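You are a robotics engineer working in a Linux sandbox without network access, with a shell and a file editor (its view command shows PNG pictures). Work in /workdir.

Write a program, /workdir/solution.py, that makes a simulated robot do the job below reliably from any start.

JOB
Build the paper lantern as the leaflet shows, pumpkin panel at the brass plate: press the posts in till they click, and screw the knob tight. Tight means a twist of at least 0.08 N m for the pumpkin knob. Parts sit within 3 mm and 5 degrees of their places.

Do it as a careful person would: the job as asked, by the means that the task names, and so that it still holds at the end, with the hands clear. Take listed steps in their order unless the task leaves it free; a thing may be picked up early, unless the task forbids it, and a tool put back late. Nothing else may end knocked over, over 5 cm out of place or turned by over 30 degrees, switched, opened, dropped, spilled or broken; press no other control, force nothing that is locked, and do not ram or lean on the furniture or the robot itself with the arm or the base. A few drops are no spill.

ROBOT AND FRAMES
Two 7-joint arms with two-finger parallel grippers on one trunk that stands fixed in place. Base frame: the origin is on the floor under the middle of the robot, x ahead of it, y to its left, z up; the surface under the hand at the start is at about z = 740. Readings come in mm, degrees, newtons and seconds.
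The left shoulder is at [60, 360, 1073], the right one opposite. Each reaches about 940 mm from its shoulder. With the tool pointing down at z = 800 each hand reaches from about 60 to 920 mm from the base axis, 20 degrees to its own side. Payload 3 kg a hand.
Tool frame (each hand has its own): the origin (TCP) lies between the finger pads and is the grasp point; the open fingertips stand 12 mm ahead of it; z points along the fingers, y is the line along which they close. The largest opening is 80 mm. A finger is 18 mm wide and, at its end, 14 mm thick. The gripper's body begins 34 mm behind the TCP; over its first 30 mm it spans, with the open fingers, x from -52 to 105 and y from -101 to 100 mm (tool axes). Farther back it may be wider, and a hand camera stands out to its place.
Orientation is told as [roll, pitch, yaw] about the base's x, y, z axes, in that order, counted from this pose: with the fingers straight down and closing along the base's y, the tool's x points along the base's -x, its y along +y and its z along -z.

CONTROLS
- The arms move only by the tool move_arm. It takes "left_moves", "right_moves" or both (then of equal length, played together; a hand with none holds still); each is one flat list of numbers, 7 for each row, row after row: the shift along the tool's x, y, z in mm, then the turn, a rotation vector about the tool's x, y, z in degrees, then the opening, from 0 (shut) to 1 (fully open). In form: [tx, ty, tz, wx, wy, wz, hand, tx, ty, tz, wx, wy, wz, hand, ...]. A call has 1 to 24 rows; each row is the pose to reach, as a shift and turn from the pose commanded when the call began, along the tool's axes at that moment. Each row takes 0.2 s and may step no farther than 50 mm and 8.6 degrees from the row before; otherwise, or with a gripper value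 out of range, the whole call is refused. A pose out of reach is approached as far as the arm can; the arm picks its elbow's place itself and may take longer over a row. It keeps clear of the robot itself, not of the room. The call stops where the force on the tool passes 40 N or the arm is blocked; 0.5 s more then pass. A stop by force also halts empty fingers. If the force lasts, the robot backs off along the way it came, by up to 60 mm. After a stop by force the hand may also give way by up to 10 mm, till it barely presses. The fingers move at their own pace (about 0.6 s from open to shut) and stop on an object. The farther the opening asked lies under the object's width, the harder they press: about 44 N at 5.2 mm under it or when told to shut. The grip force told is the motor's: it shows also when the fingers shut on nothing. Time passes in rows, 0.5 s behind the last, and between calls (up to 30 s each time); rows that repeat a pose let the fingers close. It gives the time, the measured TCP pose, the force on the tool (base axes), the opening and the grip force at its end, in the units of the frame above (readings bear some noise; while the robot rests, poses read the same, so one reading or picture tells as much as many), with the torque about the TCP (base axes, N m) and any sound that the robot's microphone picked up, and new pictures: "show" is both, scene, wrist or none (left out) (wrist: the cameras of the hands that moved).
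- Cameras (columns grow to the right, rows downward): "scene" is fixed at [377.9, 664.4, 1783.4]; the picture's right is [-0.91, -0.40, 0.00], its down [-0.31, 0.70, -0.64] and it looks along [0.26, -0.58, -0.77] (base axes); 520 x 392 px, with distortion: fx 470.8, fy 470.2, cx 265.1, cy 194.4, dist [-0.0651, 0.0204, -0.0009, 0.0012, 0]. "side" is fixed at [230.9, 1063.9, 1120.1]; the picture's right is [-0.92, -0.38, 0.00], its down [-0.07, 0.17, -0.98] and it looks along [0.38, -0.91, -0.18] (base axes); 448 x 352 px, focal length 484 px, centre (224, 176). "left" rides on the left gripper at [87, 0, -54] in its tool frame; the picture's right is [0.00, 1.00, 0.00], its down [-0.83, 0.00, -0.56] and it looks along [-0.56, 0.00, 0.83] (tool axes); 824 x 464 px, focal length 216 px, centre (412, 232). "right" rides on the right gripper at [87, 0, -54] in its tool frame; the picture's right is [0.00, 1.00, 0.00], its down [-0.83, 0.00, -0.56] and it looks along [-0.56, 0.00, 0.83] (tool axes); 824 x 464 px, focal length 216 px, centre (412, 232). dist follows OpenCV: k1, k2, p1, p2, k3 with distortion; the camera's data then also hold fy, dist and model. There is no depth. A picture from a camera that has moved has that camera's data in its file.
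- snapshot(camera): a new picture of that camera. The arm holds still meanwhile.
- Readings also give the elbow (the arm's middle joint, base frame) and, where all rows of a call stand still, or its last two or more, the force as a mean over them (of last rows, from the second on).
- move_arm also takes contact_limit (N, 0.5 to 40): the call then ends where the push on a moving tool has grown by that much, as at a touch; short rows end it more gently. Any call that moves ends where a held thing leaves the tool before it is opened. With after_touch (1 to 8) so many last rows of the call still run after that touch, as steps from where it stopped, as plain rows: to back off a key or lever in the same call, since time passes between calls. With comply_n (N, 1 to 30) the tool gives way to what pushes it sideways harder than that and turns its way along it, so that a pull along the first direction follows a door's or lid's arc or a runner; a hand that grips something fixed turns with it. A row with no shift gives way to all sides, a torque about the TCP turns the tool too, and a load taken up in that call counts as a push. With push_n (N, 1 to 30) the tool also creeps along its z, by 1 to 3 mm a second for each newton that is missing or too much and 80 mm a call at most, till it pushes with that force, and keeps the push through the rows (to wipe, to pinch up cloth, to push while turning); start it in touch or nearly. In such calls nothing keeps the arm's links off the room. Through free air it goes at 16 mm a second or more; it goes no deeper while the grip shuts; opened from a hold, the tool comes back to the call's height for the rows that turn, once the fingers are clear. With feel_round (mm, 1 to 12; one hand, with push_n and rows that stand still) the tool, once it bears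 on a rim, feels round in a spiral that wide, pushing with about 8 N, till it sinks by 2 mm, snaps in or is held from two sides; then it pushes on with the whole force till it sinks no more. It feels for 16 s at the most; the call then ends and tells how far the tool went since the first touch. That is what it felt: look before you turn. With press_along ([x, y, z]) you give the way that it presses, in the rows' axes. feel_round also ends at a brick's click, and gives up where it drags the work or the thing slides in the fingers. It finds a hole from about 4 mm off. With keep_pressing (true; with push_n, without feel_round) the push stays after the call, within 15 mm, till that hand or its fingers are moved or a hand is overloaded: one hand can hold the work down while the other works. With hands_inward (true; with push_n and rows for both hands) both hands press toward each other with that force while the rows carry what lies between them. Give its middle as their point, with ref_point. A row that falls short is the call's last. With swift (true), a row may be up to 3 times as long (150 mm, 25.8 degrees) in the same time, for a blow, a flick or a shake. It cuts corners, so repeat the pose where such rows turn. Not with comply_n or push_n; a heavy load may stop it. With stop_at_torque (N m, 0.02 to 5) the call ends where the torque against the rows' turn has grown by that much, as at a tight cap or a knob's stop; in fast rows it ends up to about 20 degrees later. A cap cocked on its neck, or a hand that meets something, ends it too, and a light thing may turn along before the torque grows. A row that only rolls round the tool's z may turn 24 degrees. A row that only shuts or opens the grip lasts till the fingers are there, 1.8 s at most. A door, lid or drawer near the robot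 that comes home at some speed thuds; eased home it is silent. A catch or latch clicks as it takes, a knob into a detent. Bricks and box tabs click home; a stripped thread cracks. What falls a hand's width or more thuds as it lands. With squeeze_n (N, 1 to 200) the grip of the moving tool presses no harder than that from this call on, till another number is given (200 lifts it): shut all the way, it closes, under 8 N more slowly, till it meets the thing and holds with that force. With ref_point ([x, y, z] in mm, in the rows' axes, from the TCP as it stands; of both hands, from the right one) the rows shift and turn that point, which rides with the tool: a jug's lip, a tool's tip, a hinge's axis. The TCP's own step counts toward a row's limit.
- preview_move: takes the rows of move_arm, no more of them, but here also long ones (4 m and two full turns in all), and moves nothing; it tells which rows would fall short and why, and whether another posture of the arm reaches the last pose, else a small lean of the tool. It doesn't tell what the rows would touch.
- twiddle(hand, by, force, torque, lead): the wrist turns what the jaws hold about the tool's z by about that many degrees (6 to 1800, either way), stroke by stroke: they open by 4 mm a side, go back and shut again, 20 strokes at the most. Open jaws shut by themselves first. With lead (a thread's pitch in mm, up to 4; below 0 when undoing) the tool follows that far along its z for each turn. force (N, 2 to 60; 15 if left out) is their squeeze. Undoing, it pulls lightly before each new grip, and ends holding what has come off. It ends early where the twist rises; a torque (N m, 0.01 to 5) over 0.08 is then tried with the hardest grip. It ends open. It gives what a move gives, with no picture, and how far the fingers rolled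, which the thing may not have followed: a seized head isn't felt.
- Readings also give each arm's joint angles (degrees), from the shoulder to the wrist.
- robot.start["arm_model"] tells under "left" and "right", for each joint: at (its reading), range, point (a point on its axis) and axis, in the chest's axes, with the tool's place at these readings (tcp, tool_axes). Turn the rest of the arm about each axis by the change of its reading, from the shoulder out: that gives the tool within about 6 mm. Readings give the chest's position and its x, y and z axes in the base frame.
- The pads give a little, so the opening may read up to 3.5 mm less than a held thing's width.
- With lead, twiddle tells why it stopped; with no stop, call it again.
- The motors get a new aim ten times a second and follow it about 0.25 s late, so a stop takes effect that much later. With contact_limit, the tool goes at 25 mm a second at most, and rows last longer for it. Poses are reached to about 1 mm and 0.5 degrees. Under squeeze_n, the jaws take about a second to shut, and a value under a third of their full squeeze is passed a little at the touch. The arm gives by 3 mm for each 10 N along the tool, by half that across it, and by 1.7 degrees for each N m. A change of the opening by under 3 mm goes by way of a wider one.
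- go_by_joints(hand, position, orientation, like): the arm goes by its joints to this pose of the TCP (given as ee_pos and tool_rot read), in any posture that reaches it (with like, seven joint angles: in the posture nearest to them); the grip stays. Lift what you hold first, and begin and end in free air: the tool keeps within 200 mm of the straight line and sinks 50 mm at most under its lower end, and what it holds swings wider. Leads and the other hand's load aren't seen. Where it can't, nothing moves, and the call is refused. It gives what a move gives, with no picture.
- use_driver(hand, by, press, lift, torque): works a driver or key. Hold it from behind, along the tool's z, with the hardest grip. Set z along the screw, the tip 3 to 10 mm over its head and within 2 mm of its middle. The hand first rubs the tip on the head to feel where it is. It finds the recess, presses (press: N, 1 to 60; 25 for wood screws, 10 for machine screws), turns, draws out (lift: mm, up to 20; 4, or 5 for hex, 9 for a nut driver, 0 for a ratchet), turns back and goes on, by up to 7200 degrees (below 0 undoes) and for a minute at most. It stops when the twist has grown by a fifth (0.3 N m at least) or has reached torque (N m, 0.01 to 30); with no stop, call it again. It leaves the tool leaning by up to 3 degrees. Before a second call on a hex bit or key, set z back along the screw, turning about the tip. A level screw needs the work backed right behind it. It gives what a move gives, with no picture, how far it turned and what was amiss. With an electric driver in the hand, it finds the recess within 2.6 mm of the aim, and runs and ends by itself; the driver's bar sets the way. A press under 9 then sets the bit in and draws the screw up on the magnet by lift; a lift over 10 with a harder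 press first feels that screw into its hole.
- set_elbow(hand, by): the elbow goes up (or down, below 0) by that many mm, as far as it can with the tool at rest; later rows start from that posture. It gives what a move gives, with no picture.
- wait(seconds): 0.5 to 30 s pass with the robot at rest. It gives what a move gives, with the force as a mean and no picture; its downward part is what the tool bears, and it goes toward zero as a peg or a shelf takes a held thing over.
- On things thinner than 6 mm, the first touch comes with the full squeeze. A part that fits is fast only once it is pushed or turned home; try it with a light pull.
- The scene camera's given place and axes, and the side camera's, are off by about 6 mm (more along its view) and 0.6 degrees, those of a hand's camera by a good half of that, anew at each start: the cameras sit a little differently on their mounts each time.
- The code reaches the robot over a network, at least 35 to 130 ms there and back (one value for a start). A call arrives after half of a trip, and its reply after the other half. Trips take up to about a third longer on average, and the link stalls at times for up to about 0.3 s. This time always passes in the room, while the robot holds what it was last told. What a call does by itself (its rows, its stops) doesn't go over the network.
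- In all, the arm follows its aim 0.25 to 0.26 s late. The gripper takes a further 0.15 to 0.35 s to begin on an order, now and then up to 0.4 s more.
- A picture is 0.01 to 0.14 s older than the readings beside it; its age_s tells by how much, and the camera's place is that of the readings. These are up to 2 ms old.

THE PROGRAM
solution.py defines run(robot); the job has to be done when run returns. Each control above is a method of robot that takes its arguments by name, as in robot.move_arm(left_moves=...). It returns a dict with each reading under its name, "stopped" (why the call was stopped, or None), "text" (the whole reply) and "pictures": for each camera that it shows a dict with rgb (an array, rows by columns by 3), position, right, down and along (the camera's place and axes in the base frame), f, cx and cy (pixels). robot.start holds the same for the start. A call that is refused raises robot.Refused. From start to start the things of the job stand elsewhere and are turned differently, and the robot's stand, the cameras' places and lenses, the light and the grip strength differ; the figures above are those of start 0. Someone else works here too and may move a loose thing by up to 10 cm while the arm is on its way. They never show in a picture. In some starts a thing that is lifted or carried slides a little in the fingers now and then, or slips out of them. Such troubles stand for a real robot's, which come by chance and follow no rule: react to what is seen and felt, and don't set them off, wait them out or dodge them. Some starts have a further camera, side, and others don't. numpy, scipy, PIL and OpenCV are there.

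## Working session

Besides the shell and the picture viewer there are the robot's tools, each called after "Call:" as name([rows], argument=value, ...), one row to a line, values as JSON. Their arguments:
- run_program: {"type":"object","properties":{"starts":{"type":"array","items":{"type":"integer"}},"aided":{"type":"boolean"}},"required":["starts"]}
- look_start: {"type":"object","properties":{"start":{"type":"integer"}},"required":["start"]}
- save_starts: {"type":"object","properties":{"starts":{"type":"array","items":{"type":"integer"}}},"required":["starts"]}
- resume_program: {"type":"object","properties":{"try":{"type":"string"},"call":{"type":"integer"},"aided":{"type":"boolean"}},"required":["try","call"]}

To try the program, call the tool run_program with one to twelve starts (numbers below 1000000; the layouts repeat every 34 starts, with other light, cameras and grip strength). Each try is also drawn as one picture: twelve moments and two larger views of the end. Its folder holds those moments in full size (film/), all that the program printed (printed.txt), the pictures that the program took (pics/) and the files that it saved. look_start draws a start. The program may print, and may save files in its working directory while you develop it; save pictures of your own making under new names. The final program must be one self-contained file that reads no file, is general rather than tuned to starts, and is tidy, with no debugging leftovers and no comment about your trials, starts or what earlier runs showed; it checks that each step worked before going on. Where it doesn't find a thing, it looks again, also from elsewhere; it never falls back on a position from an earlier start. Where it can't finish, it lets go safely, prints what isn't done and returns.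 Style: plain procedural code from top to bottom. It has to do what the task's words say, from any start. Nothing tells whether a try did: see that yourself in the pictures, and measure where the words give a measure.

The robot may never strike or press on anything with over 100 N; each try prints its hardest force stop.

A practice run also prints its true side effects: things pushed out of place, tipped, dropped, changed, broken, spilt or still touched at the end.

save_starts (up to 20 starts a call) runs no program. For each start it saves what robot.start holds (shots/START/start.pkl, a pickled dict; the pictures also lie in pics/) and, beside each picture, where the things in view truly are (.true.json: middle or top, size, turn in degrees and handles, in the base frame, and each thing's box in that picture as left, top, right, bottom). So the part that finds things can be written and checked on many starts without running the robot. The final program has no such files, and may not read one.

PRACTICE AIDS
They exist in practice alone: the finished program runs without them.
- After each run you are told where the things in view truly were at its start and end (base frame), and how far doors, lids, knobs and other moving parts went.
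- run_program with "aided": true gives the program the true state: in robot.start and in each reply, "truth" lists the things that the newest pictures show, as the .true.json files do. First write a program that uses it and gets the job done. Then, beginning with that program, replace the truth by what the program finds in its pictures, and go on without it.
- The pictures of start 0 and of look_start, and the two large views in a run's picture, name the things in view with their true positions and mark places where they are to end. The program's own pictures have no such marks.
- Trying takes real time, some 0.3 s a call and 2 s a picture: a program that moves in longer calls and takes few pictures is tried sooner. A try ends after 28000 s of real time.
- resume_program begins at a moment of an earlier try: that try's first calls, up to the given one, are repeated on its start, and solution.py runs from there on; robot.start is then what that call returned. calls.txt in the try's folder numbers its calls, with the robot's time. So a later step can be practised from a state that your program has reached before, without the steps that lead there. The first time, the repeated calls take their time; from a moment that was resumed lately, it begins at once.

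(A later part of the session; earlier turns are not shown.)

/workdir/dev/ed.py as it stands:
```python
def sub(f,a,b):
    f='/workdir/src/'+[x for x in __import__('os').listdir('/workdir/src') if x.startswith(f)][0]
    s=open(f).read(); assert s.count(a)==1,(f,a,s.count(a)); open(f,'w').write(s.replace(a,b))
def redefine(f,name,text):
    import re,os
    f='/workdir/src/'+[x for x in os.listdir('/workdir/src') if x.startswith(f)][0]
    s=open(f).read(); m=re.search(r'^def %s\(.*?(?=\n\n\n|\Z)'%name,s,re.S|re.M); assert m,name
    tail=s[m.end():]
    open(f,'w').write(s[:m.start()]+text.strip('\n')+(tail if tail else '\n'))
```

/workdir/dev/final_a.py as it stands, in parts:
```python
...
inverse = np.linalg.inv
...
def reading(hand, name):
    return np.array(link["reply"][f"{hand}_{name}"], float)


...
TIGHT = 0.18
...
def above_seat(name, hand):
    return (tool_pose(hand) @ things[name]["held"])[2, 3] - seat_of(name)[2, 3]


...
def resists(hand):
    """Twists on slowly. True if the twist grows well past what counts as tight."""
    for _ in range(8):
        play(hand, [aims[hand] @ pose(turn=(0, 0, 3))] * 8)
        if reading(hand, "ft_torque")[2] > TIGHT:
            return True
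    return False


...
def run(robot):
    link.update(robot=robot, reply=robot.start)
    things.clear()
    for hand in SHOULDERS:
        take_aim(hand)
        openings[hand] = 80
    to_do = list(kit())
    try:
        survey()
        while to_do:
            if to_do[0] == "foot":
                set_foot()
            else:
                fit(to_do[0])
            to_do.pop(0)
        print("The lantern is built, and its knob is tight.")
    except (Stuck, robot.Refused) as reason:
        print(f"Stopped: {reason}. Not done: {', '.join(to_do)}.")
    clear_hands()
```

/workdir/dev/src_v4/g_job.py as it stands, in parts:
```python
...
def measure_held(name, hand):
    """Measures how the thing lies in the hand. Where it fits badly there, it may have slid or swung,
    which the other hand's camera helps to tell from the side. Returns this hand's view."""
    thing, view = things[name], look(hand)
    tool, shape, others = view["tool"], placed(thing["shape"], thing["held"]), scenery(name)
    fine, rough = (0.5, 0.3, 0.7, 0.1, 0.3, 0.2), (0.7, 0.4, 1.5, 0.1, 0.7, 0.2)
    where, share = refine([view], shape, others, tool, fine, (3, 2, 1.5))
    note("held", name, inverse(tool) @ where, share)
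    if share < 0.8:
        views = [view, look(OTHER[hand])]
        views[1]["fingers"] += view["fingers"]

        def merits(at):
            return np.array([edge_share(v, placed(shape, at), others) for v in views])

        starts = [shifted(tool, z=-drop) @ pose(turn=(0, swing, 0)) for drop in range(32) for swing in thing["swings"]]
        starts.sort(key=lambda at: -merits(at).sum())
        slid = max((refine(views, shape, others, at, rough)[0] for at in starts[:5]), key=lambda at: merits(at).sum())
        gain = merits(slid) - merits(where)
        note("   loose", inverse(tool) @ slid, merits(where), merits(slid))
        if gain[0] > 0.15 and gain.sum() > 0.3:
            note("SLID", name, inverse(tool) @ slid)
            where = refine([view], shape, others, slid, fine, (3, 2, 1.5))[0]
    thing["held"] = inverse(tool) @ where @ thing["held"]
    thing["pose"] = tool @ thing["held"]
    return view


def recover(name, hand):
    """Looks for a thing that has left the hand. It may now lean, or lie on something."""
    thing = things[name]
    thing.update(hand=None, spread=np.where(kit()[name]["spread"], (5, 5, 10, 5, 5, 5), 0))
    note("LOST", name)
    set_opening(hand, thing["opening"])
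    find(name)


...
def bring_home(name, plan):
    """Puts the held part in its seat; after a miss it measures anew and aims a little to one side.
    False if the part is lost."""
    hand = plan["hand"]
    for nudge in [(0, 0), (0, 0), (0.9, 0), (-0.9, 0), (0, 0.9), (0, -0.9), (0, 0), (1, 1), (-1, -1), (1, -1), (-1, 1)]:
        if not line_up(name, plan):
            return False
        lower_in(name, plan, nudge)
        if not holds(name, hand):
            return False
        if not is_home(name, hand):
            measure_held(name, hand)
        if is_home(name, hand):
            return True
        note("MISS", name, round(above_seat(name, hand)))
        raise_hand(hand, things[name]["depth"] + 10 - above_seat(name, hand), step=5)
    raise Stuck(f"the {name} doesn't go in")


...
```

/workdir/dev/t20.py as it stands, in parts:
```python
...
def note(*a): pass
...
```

Call:
run_program(starts=[5001,5002,5003,5004,5005,5006,5007,5008,5009,5010,5011,5012])

```text
start 5001: the program ran to its end; ended at 730 s after 444 calls; force stops 0; side effects: none; picture: runs/029_start5001/film.png
truly, at the start (base frame, mm): battery tea light middle [572.0, -99.0, 764.0], turned 91.0 degrees; pumpkin lantern panel middle [795.0, 65.0, 800.0], turned -90.0 degrees; bat lantern panel middle [795.0, -405.0, 800.0], turned -90.0 degrees; leaf lantern panel middle [795.0, 195.0, 800.0], turned -90.0 degrees; acorn lantern panel middle [795.0, -275.0, 800.0], turned -90.0 degrees; lantern roof middle [686.0, -497.0, 771.0], turned 155.0 degrees; corner post middle [640.0, 235.0, 812.0], turned -90.0 degrees; corner post middle [640.0, 173.0, 812.0], turned -90.0 degrees; corner post middle [640.0, 111.0, 812.0], turned -90.0 degrees; corner post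 middle [640.0, 49.0, 812.0], turned -90.0 degrees; pumpkin knob middle [674.0, -293.0, 760.0], turned -81.0 degrees; lantern project board middle [710.0, -105.0, 754.0], turned -90.0 degrees
truly, at the end (base frame, mm): battery tea light middle [678.0, -73.0, 780.0], turned 75.0 degrees; pumpkin lantern panel middle [631.0, -72.0, 816.0], turned -91.0 degrees; bat lantern panel middle [676.0, -120.0, 816.0], turned -1.0 degrees; leaf lantern panel middle [725.0, -74.0, 816.0], turned 89.0 degrees; acorn lantern panel middle [678.0, -26.0, 816.0], turned 179.0 degrees; lantern roof middle [677.0, -73.0, 897.0], turned 178.0 degrees; corner post middle [632.0, -25.0, 816.0], turned -91.0 degrees; corner post middle [629.0, -119.0, 816.0], turned -92.0 degrees; corner post middle [726.0, -27.0, 816.0], turned -92.0 degrees; corner post middle [723.0, -121.0, 816.0], turned -92.0 degrees; pumpkin knob middle [677.0, -73.0, 928.0], turned 72.0 degrees
The lantern is built, and its knob is tight.

start 5002: the program ran to its end; ended at 658 s after 421 calls; force stops 0; side effects: none; picture: runs/029_start5002/film.png
truly, at the start (base frame, mm): battery tea light middle [852.0, -327.0, 764.0], turned -69.0 degrees; pumpkin lantern panel middle [795.0, 165.0, 800.0], turned -90.0 degrees; bat lantern panel middle [795.0, -305.0, 800.0], turned -90.0 degrees; leaf lantern panel middle [795.0, 295.0, 800.0], turned -90.0 degrees; acorn lantern panel middle [795.0, -175.0, 800.0], turned -90.0 degrees; lantern roof middle [683.0, -347.0, 771.0], turned -127.0 degrees; corner post middle [640.0, 335.0, 812.0], turned -90.0 degrees; corner post middle [640.0, 273.0, 812.0], turned -90.0 degrees; corner post middle [640.0, 211.0, 812.0], turned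 -90.0 degrees; corner post middle [640.0, 149.0, 812.0], turned -90.0 degrees; pumpkin knob middle [743.0, -168.0, 760.0], turned 70.0 degrees; lantern project board middle [710.0, -5.0, 754.0], turned -90.0 degrees; lantern foot middle [740.0, -5.0, 757.0], turned -90.0 degrees
truly, at the end (base frame, mm): battery tea light middle [722.0, 9.0, 780.0], turned 137.0 degrees; pumpkin lantern panel middle [675.0, 8.0, 816.0], turned -90.0 degrees; bat lantern panel middle [722.0, -38.0, 816.0], turned 0.0 degrees; leaf lantern panel middle [768.0, 8.0, 816.0], turned 90.0 degrees; acorn lantern panel middle [721.0, 56.0, 816.0], turned 180.0 degrees; lantern roof middle [722.0, 9.0, 897.0], turned -91.0 degrees; corner post middle [675.0, 56.0, 816.0], turned -90.0 degrees; corner post middle [674.0, -38.0, 816.0], turned -90.0 degrees; corner post middle [769.0, 55.0, 816.0], turned -90.0 degrees; corner post middle [768.0, -39.0, 816.0], turned -90.0 degrees; pumpkin knob middle [722.0, 9.0, 928.0], turned -133.0 degrees
The lantern is built, and its knob is tight.

start 5003: the program ran to its end; ended at 727 s after 447 calls; force stops 0; side effects: none; picture: runs/029_start5003/film.png
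truly, at the start (base frame, mm): battery tea light middle [589.0, -215.0, 759.0], turned -116.0 degrees; pumpkin lantern panel middle [845.0, 115.0, 800.0], turned -90.0 degrees; bat lantern panel middle [845.0, -355.0, 800.0], turned -90.0 degrees; leaf lantern panel middle [845.0, 245.0, 800.0], turned -90.0 degrees; acorn lantern panel middle [845.0, -225.0, 800.0], turned -90.0 degrees; lantern roof middle [728.0, -450.0, 771.0], turned -74.0 degrees; corner post middle [690.0, 285.0, 812.0], turned -90.0 degrees; corner post middle [690.0, 223.0, 812.0], turned -90.0 degrees; corner post middle [690.0, 161.0, 812.0], turned -90.0 degrees; corner post middle [690.0, 99.0, 812.0], turned -90.0 degrees; pumpkin knob middle [805.0, -263.0, 760.0], turned 45.0 degrees
truly, at the end (base frame, mm): battery tea light middle [712.0, -11.0, 780.0], turned -119.0 degrees; pumpkin lantern panel middle [667.0, -9.0, 816.0], turned -93.0 degrees; bat lantern panel middle [711.0, -59.0, 816.0], turned -3.0 degrees; leaf lantern panel middle [760.0, -13.0, 816.0], turned 86.0 degrees; acorn lantern panel middle [716.0, 35.0, 816.0], turned 177.0 degrees; lantern roof middle [713.0, -11.0, 897.0], turned -94.0 degrees; corner post middle [669.0, 38.0, 816.0], turned -93.0 degrees; corner post middle [664.0, -56.0, 816.0], turned -93.0 degrees; corner post middle [763.0, 33.0, 816.0], turned -93.0 degrees; corner post middle [758.0, -61.0, 816.0], turned -94.0 degrees; pumpkin knob middle [713.0, -11.0, 928.0], turned -163.0 degrees
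The lantern is built, and its knob is tight.

start 5004: the program ran to its end; ended at 734 s after 471 calls; force stops 0; side effects: none; picture: runs/029_start5004/film.png
truly, at the start (base frame, mm): battery tea light middle [634.0, -142.0, 764.0], turned 179.0 degrees; pumpkin lantern panel middle [795.0, 65.0, 800.0], turned -90.0 degrees; bat lantern panel middle [795.0, -405.0, 800.0], turned -90.0 degrees; leaf lantern panel middle [795.0, 195.0, 800.0], turned -90.0 degrees; acorn lantern panel middle [795.0, -275.0, 800.0], turned -90.0 degrees; lantern roof middle [699.0, -424.0, 771.0], turned -171.0 degrees; corner post middle [640.0, 235.0, 812.0], turned -90.0 degrees; corner post middle [640.0, 173.0, 812.0], turned -90.0 degrees; corner post middle [640.0, 111.0, 812.0], turned -90.0 degrees; corner post middle [640.0, 49.0, 812.0], turned -90.0 degrees; pumpkin knob middle [743.0, -202.0, 760.0], turned 99.0 degrees; lantern project board middle [710.0, -105.0, 754.0], turned -90.0 degrees; lantern foot middle [740.0, -105.0, 757.0], turned -90.0 degrees
truly, at the end (base frame, mm): battery tea light middle [683.0, -56.0, 780.0], turned 165.0 degrees; pumpkin lantern panel middle [638.0, -57.0, 816.0], turned -89.0 degrees; bat lantern panel middle [685.0, -104.0, 816.0], turned 1.0 degrees; leaf lantern panel middle [731.0, -55.0, 816.0], turned 91.0 degrees; acorn lantern panel middle [683.0, -9.0, 816.0], turned -179.0 degrees; lantern roof middle [685.0, -56.0, 897.0], turned -180.0 degrees; corner post middle [636.0, -10.0, 816.0], turned -89.0 degrees; corner post middle [638.0, -104.0, 816.0], turned -89.0 degrees; corner post middle [730.0, -8.0, 816.0], turned -89.0 degrees; corner post middle [732.0, -102.0, 816.0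], turned -89.0 degrees; pumpkin knob middle [685.0, -56.0, 928.0], turned -75.0 degrees
The lantern is built, and its knob is tight.

start 5005: the program ran to its end; ended at 642 s after 413 calls; force stops 0; side effects: none; picture: runs/029_start5005/film.png
truly, at the start (base frame, mm): battery tea light middle [585.0, -113.0, 764.0], turned -45.0 degrees; pumpkin lantern panel middle [795.0, 165.0, 800.0], turned -90.0 degrees; bat lantern panel middle [795.0, -305.0, 800.0], turned -90.0 degrees; leaf lantern panel middle [795.0, 295.0, 800.0], turned -90.0 degrees; acorn lantern panel middle [795.0, -175.0, 800.0], turned -90.0 degrees; lantern roof middle [673.0, -375.0, 771.0], turned 28.0 degrees; corner post middle [640.0, 335.0, 812.0], turned -90.0 degrees; corner post middle [640.0, 273.0, 812.0], turned -90.0 degrees; corner post middle [640.0, 211.0, 812.0], turned -90.0 degrees; corner post middle [640.0, 149.0, 812.0], turned -90.0 degrees; pumpkin knob middle [733.0, -153.0, 760.0], turned 165.0 degrees; lantern project board middle [710.0, -5.0, 754.0], turned -90.0 degrees; lantern foot middle [740.0, -5.0, 757.0], turned -90.0 degrees
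truly, at the end (base frame, mm): battery tea light middle [718.0, 2.0, 780.0], turned -48.0 degrees; pumpkin lantern panel middle [671.0, 3.0, 816.0], turned -92.0 degrees; bat lantern panel middle [716.0, -45.0, 816.0], turned -2.0 degrees; leaf lantern panel middle [764.0, 0.0, 816.0], turned 88.0 degrees; acorn lantern panel middle [719.0, 49.0, 816.0], turned 178.0 degrees; lantern roof middle [717.0, 1.0, 897.0], turned -3.0 degrees; corner post middle [672.0, 51.0, 816.0], turned -92.0 degrees; corner post middle [668.0, -43.0, 816.0], turned -92.0 degrees; corner post middle [766.0, 47.0, 816.0], turned -92.0 degrees; corner post middle [762.0, -47.0, 816.0], turned -93.0 degrees; pumpkin knob middle [717.0, 1.0, 928.0], turned -100.0 degrees
The lantern is built, and its knob is tight.

start 5006: the program ran to its end; ended at 698 s after 443 calls; force stops 0; side effects: none; picture: runs/029_start5006/film.png
truly, at the start (base frame, mm): battery tea light middle [681.0, -32.0, 764.0], turned -56.0 degrees; pumpkin lantern panel middle [845.0, 165.0, 800.0], turned -90.0 degrees; bat lantern panel middle [845.0, -305.0, 800.0], turned -90.0 degrees; leaf lantern panel middle [845.0, 295.0, 800.0], turned -90.0 degrees; acorn lantern panel middle [845.0, -175.0, 800.0], turned -90.0 degrees; lantern roof middle [663.0, -211.0, 771.0], turned -80.0 degrees; corner post middle [690.0, 335.0, 812.0], turned -90.0 degrees; corner post middle [690.0, 273.0, 812.0], turned -90.0 degrees; corner post middle [690.0, 211.0, 812.0], turned -90.0 degrees; corner post middle [690.0, 149.0, 812.0], turned -90.0 degrees; pumpkin knob middle [812.0, -210.0, 760.0], turned 77.0 degrees
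truly, at the end (base frame, mm): battery tea light middle [724.0, 11.0, 780.0], turned -62.0 degrees; pumpkin lantern panel middle [677.0, 16.0, 816.0], turned -96.0 degrees; bat lantern panel middle [720.0, -35.0, 816.0], turned -6.0 degrees; leaf lantern panel middle [771.0, 6.0, 816.0], turned 84.0 degrees; acorn lantern panel middle [729.0, 58.0, 816.0], turned 174.0 degrees; lantern roof middle [724.0, 11.0, 897.0], turned -98.0 degrees; corner post middle [683.0, 63.0, 816.0], turned -96.0 degrees; corner post middle [673.0, -30.0, 816.0], turned -96.0 degrees; corner post middle [776.0, 53.0, 816.0], turned -96.0 degrees; corner post middle [766.0, -41.0, 816.0], turned -96.0 degrees; pumpkin knob middle [724.0, 11.0, 928.0], turned -133.0 degrees
The lantern is built, and its knob is tight.

start 5007: the program ran to its end; ended at 670 s after 432 calls; force stops 0; side effects: none; picture: runs/029_start5007/film.png
truly, at the start (base frame, mm): battery tea light middle [585.0, -139.0, 764.0], turned 81.0 degrees; pumpkin lantern panel middle [795.0, 65.0, 800.0], turned -90.0 degrees; bat lantern panel middle [795.0, -405.0, 800.0], turned -90.0 degrees; leaf lantern panel middle [795.0, 195.0, 800.0], turned -90.0 degrees; acorn lantern panel middle [795.0, -275.0, 800.0], turned -90.0 degrees; lantern roof middle [604.0, -459.0, 771.0], turned 102.0 degrees; corner post middle [640.0, 235.0, 812.0], turned -90.0 degrees; corner post middle [640.0, 173.0, 812.0], turned -90.0 degrees; corner post middle [640.0, 111.0, 812.0], turned -90.0 degrees; corner post middle [640.0, 49.0, 812.0], turned -90.0 degrees; pumpkin knob middle [691.0, -297.0, 760.0], turned 10.0 degrees; lantern project board middle [710.0, -105.0, 754.0], turned -90.0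 degrees; lantern foot middle [740.0, -105.0, 757.0], turned -90.0 degrees
truly, at the end (base frame, mm): battery tea light middle [688.0, -50.0, 780.0], turned 52.0 degrees; pumpkin lantern panel middle [641.0, -50.0, 816.0], turned -91.0 degrees; bat lantern panel middle [687.0, -97.0, 816.0], turned -1.0 degrees; leaf lantern panel middle [734.0, -51.0, 816.0], turned 89.0 degrees; acorn lantern panel middle [688.0, -3.0, 816.0], turned 179.0 degrees; lantern roof middle [688.0, -50.0, 897.0], turned 89.0 degrees; corner post middle [642.0, -2.0, 816.0], turned -90.0 degrees; corner post middle [640.0, -96.0, 816.0], turned -90.0 degrees; corner post middle [736.0, -4.0, 816.0], turned -91.0 degrees; corner post middle [734.0, -98.0, 816.0], turned -91.0 degrees; pumpkin knob middle [688.0, -50.0, 928.0], turned 163.0 degrees
The lantern is built, and its knob is tight.

start 5008: the program ran to its end; ended at 655 s after 439 calls; force stops 0; side effects: none; picture: runs/029_start5008/film.png
truly, at the start (base frame, mm): battery tea light middle [743.0, -138.0, 764.0], turned -21.0 degrees; pumpkin lantern panel middle [795.0, 165.0, 800.0], turned -90.0 degrees; bat lantern panel middle [795.0, -305.0, 800.0], turned -90.0 degrees; leaf lantern panel middle [795.0, 295.0, 800.0], turned -90.0 degrees; acorn lantern panel middle [795.0, -175.0, 800.0], turned -90.0 degrees; lantern roof middle [694.0, -365.0, 771.0], turned -165.0 degrees; corner post middle [640.0, 335.0, 812.0], turned -90.0 degrees; corner post middle [640.0, 273.0, 812.0], turned -90.0 degrees; corner post middle [640.0, 211.0, 812.0], turned -90.0 degrees; corner post middle [640.0, 149.0, 812.0], turned -90.0 degrees; pumpkin knob middle [666.0, -137.0, 760.0],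 turned 135.0 degrees; lantern project board middle [710.0, -5.0, 754.0], turned -90.0 degrees; lantern foot middle [740.0, -5.0, 757.0], turned -90.0 degrees
truly, at the end (base frame, mm): battery tea light middle [724.0, 7.0, 780.0], turned 27.0 degrees; pumpkin lantern panel middle [676.0, 6.0, 816.0], turned -90.0 degrees; bat lantern panel middle [723.0, -40.0, 816.0], turned 0.0 degrees; leaf lantern panel middle [770.0, 8.0, 816.0], turned 90.0 degrees; acorn lantern panel middle [723.0, 54.0, 816.0], turned -180.0 degrees; lantern roof middle [723.0, 7.0, 897.0], turned 179.0 degrees; corner post middle [675.0, 54.0, 816.0], turned -89.0 degrees; corner post middle [676.0, -40.0, 816.0], turned -90.0 degrees; corner post middle [769.0, 54.0, 816.0], turned -90.0 degrees; corner post middle [770.0, -40.0, 816.0], turned -90.0 degrees; pumpkin knob middle [723.0, 7.0, 928.0], turned -113.0 degrees
The lantern is built, and its knob is tight.

start 5009: the program ran to its end; ended at 668 s after 423 calls; force stops 0; side effects: none; picture: runs/029_start5009/film.png
truly, at the start (base frame, mm): battery tea light middle [767.0, -347.0, 764.0], turned 67.0 degrees; pumpkin lantern panel middle [795.0, 215.0, 800.0], turned -90.0 degrees; bat lantern panel middle [795.0, -255.0, 800.0], turned -90.0 degrees; leaf lantern panel middle [795.0, 345.0, 800.0], turned -90.0 degrees; acorn lantern panel middle [795.0, -125.0, 800.0], turned -90.0 degrees; lantern roof middle [697.0, -217.0, 771.0], turned 95.0 degrees; corner post middle [640.0, 385.0, 812.0], turned -90.0 degrees; corner post middle [640.0, 323.0, 812.0], turned -90.0 degrees; corner post middle [640.0, 261.0, 812.0], turned -90.0 degrees; corner post middle [640.0, 199.0, 812.0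], turned -90.0 degrees; pumpkin knob middle [682.0, -88.0, 760.0], turned -77.0 degrees; lantern project board middle [710.0, 45.0, 754.0], turned -90.0 degrees; lantern foot middle [740.0, 45.0, 757.0], turned -90.0 degrees
truly, at the end (base frame, mm): battery tea light middle [708.0, 45.0, 780.0], turned 36.0 degrees; pumpkin lantern panel middle [661.0, 46.0, 816.0], turned -92.0 degrees; bat lantern panel middle [706.0, -2.0, 816.0], turned -2.0 degrees; leaf lantern panel middle [755.0, 44.0, 816.0], turned 88.0 degrees; acorn lantern panel middle [710.0, 91.0, 816.0], turned 178.0 degrees; lantern roof middle [708.0, 45.0, 897.0], turned 87.0 degrees; corner post middle [662.0, 93.0, 816.0], turned -92.0 degrees; corner post middle [660.0, -1.0, 816.0], turned -92.0 degrees; corner post middle [756.0, 91.0, 816.0], turned -91.0 degrees; corner post middle [754.0, -3.0, 816.0], turned -91.0 degrees; pumpkin knob middle [708.0, 45.0, 928.0], turned -59.0 degrees
The lantern is built, and its knob is tight.

start 5010: the program ran to its end; ended at 675 s after 421 calls; force stops 0; side effects: none; picture: runs/029_start5010/film.png
truly, at the start (base frame, mm): battery tea light middle [570.0, -115.0, 759.0], turned 160.0 degrees; pumpkin lantern panel middle [845.0, 115.0, 800.0], turned -90.0 degrees; bat lantern panel middle [845.0, -355.0, 800.0], turned -90.0 degrees; leaf lantern panel middle [845.0, 245.0, 800.0], turned -90.0 degrees; acorn lantern panel middle [845.0, -225.0, 800.0], turned -90.0 degrees; lantern roof middle [731.0, -324.0, 771.0], turned -94.0 degrees; corner post middle [690.0, 285.0, 812.0], turned -90.0 degrees; corner post middle [690.0, 223.0, 812.0], turned -90.0 degrees; corner post middle [690.0, 161.0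, 812.0], turned -90.0 degrees; corner post middle [690.0, 99.0, 812.0], turned -90.0 degrees; pumpkin knob middle [713.0, -160.0, 760.0], turned -40.0 degrees; lantern project board middle [760.0, -55.0, 754.0], turned -90.0 degrees; lantern foot middle [790.0, -55.0, 757.0], turned -90.0 degrees
truly, at the end (base frame, mm): battery tea light middle [708.0, -14.0, 780.0], turned 155.0 degrees; pumpkin lantern panel middle [661.0, -11.0, 816.0], turned -94.0 degrees; bat lantern panel middle [704.0, -61.0, 816.0], turned -4.0 degrees; leaf lantern panel middle [754.0, -18.0, 816.0], turned 86.0 degrees; acorn lantern panel middle [711.0, 33.0, 816.0], turned 176.0 degrees; lantern roof middle [708.0, -14.0, 897.0], turned -95.0 degrees; corner post middle [664.0, 36.0, 816.0], turned -94.0 degrees; corner post middle [657.0, -57.0, 816.0], turned -94.0 degrees; corner post middle [758.0, 29.0, 816.0], turned -94.0 degrees; corner post middle [751.0, -64.0, 816.0], turned -94.0 degrees; pumpkin knob middle [708.0, -14.0, 928.0], turned 47.0 degrees
The lantern is built, and its knob is tight.

start 5011: the program ran to its end; ended at 719 s after 454 calls; force stops 0; side effects: none; picture: runs/029_start5011/film.png
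truly, at the start (base frame, mm): battery tea light middle [585.0, -63.0, 759.0], turned -127.0 degrees; pumpkin lantern panel middle [845.0, 65.0, 800.0], turned -90.0 degrees; bat lantern panel middle [845.0, -405.0, 800.0], turned -90.0 degrees; leaf lantern panel middle [845.0, 195.0, 800.0], turned -90.0 degrees; acorn lantern panel middle [845.0, -275.0, 800.0], turned -90.0 degrees; lantern roof middle [627.0, -411.0, 771.0], turned 93.0 degrees; corner post middle [690.0, 235.0, 812.0], turned -90.0 degrees; corner post middle [690.0, 173.0, 812.0], turned -90.0 degrees; corner post middle [690.0, 111.0, 812.0], turned -90.0 degrees; corner post middle [690.0, 49.0, 812.0], turned -90.0 degrees; pumpkin knob middle [711.0, -246.0, 760.0], turned -13.0 degrees; lantern project board middle [760.0, -105.0, 754.0], turned -90.0 degrees; lantern foot middle [790.0, -105.0, 757.0], turned -90.0 degrees
truly, at the end (base frame, mm): battery tea light middle [680.0, -65.0, 780.0], turned -133.0 degrees; pumpkin lantern panel middle [634.0, -65.0, 816.0], turned -90.0 degrees; bat lantern panel middle [680.0, -111.0, 816.0], turned -1.0 degrees; leaf lantern panel middle [728.0, -65.0, 816.0], turned 89.0 degrees; acorn lantern panel middle [681.0, -17.0, 816.0], turned 180.0 degrees; lantern roof middle [681.0, -65.0, 897.0], turned 88.0 degrees; corner post middle [635.0, -17.0, 816.0], turned -90.0 degrees; corner post middle [634.0, -111.0, 816.0], turned -91.0 degrees; corner post middle [729.0, -18.0, 816.0], turned -91.0 degrees; corner post middle [728.0, -112.0, 816.0], turned -90.0 degrees; pumpkin knob middle [681.0, -65.0, 928.0], turned 130.0 degrees
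The lantern is built, and its knob is tight.

start 5012: the program ran to its end; ended at 755 s after 462 calls; force stops 0; side effects: none; picture: runs/029_start5012/film.png
truly, at the start (base frame, mm): battery tea light middle [854.0, -129.0, 764.0], turned 18.0 degrees; pumpkin lantern panel middle [795.0, 165.0, 800.0], turned -90.0 degrees; bat lantern panel middle [795.0, -305.0, 800.0], turned -90.0 degrees; leaf lantern panel middle [795.0, 295.0, 800.0], turned -90.0 degrees; acorn lantern panel middle [795.0, -175.0, 800.0], turned -90.0 degrees; lantern roof middle [589.0, -219.0, 771.0], turned -88.0 degrees; corner post middle [640.0, 335.0, 812.0], turned -90.0 degrees; corner post middle [640.0, 273.0, 812.0], turned -90.0 degrees; corner post middle [640.0, 211.0, 812.0], turned -90.0 degrees; corner post middle [640.0, 149.0, 812.0], turned -90.0 degrees; pumpkin knob middle [757.0, -231.0, 760.0], turned 76.0 degrees; lantern project board middle [710.0, -5.0, 754.0], turned -90.0 degrees; lantern foot middle [740.0, -5.0, 757.0], turned -90.0 degrees
truly, at the end (base frame, mm): battery tea light middle [723.0, 4.0, 780.0], turned 16.0 degrees; pumpkin lantern panel middle [675.0, 5.0, 816.0], turned -93.0 degrees; bat lantern panel middle [720.0, -44.0, 816.0], turned -3.0 degrees; leaf lantern panel middle [769.0, 1.0, 816.0], turned 88.0 degrees; acorn lantern panel middle [724.0, 50.0, 816.0], turned 178.0 degrees; lantern roof middle [722.0, 3.0, 897.0], turned -94.0 degrees; corner post middle [677.0, 52.0, 816.0], turned -92.0 degrees; corner post middle [673.0, -42.0, 816.0], turned -92.0 degrees; corner post middle [771.0, 48.0, 816.0], turned -92.0 degrees; corner post middle [767.0, -46.0, 816.0], turned -92.0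 degrees; pumpkin knob middle [722.0, 3.0, 928.0], turned -130.0 degrees
The lantern is built, and its knob is tight.
```

```bash
cd /workdir; md5sum solution.py dev/final_a.py; ls runs/029_start5001 runs/029_start5001/film; ls runs/029_start5001/pics | tail -4; tail -14 runs/029_start5001/calls.txt | cut -c1-260; grep -c . runs/029_*/calls.txt | tr '\n' ' '; grep -il "thud" runs/029_*/*.txt
```

```text
9320f5fbc5c8b69695089fdbbfe37256  solution.py
9320f5fbc5c8b69695089fdbbfe37256  dev/final_a.py
runs/029_start5001:
calls.txt
film
film.png
pics
printed.txt
solution.py

runs/029_start5001/film:
00_0s.png
01_23s.png
02_58s.png
03_110s.png
04_139s.png
05_176s.png
06_248s.png
07_311s.png
08_385s.png
09_479s.png
10_658s.png
11_730s.png
477_right.json
477_right.png
489_right.json
489_right.png
431 709.3 s move_arm
432 711.7 s move_arm
433 712.5 s move_arm
434 716.0 s move_arm
435 717.2 s move_arm
436 719.4 s move_arm
437 721.6 s move_arm
438 722.4 s move_arm
439 724.2 s move_arm
440 725.9 s move_arm
441 726.7 s move_arm
442 726.8 s snapshot
443 729.6 s move_arm
444 730.4 s move_arm
runs/029_start5001/calls.txt:444 runs/029_start5002/calls.txt:421 runs/029_start5003/calls.txt:447 runs/029_start5004/calls.txt:471 runs/029_start5005/calls.txt:413 runs/029_start5006/calls.txt:443 runs/029_start5007/calls.txt:432 runs/029_start5008/calls.txt:439 runs/029_start5009/calls.txt:423 runs/029_start5010/calls.txt:421 runs/029_start5011/calls.txt:454 runs/029_start5012/calls.txt:462 
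```

View /workdir/runs/029_start5012/film.png

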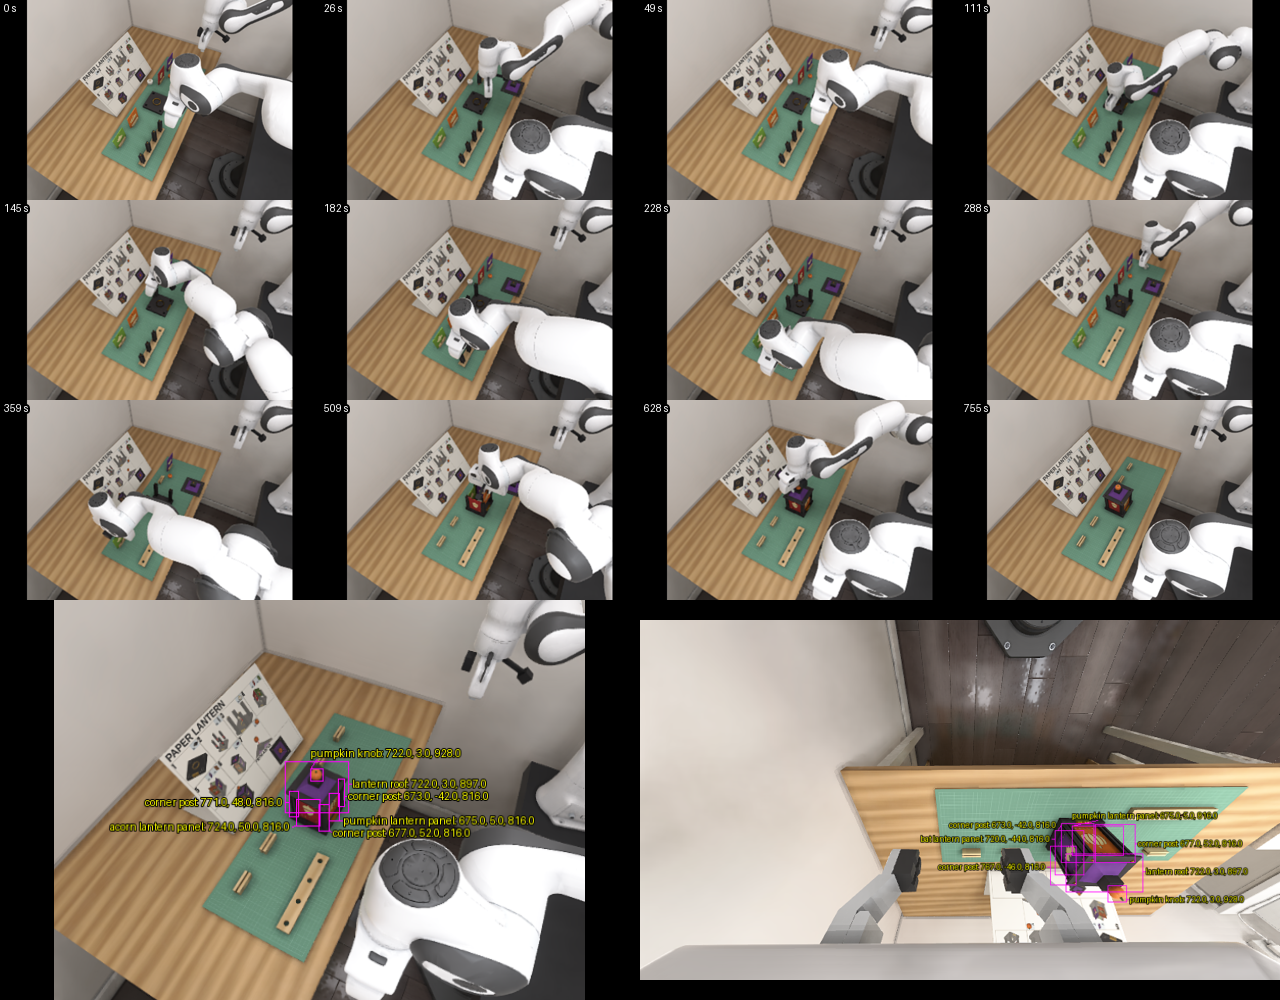

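```bash
cd /workdir; python - <<'E'
import sys; sys.path.insert(0,'dev')
from ed import *
sub('g','''            note("SLID", name, inverse(tool) @ slid)
''','''            note("SLID", name, inverse(tool) @ slid)
            print(f"The {name} has slid in the fingers.")
''')
sub('g','''    note("LOST", name)
''','''    note("LOST", name)
    print(f"The {name} has slipped out of the fingers.")
''')
sub('g','''        note("MISS", name, round(above_seat(name, hand)))
''','''        note("MISS", name, round(above_seat(name, hand)))
        print(f"The {name} has missed its seat.")
''')
sub('g','''        if reading(hand, "ft_torque")[2] > TIGHT:
            return True
''','''        twist = reading(hand, "ft_torque")[2]
        if twist > TIGHT:
            print(f"The knob holds a twist of {twist:.2f} N m.")
            return True
''')
sub('g','''print("The lantern is built, and its knob is tight.")''','''print("The lantern is built.")''')
E
python dev/final.py && python -c "import solution" && diff dev/final_a.py solution.py; cp solution.py dev/final_b.py; md5sum solution.py
```

```text
/workdir/solution.py 1378 lines
1091a1092
>             print(f"The {name} has slid in the fingers.")
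1101a1103
>     print(f"The {name} has slipped out of the fingers.")
1256a1259
>         print(f"The {name} has missed its seat.")
1265c1268,1270
<         if reading(hand, "ft_torque")[2] > TIGHT:
---
>         twist = reading(hand, "ft_torque")[2]
>         if twist > TIGHT:
>             print(f"The knob holds a twist of {twist:.2f} N m.")
1370c1375
<         print("The lantern is built, and its knob is tight.")
---
>         print("The lantern is built.")
3cac3c9850470e6014152423a99684ba  solution.py
```

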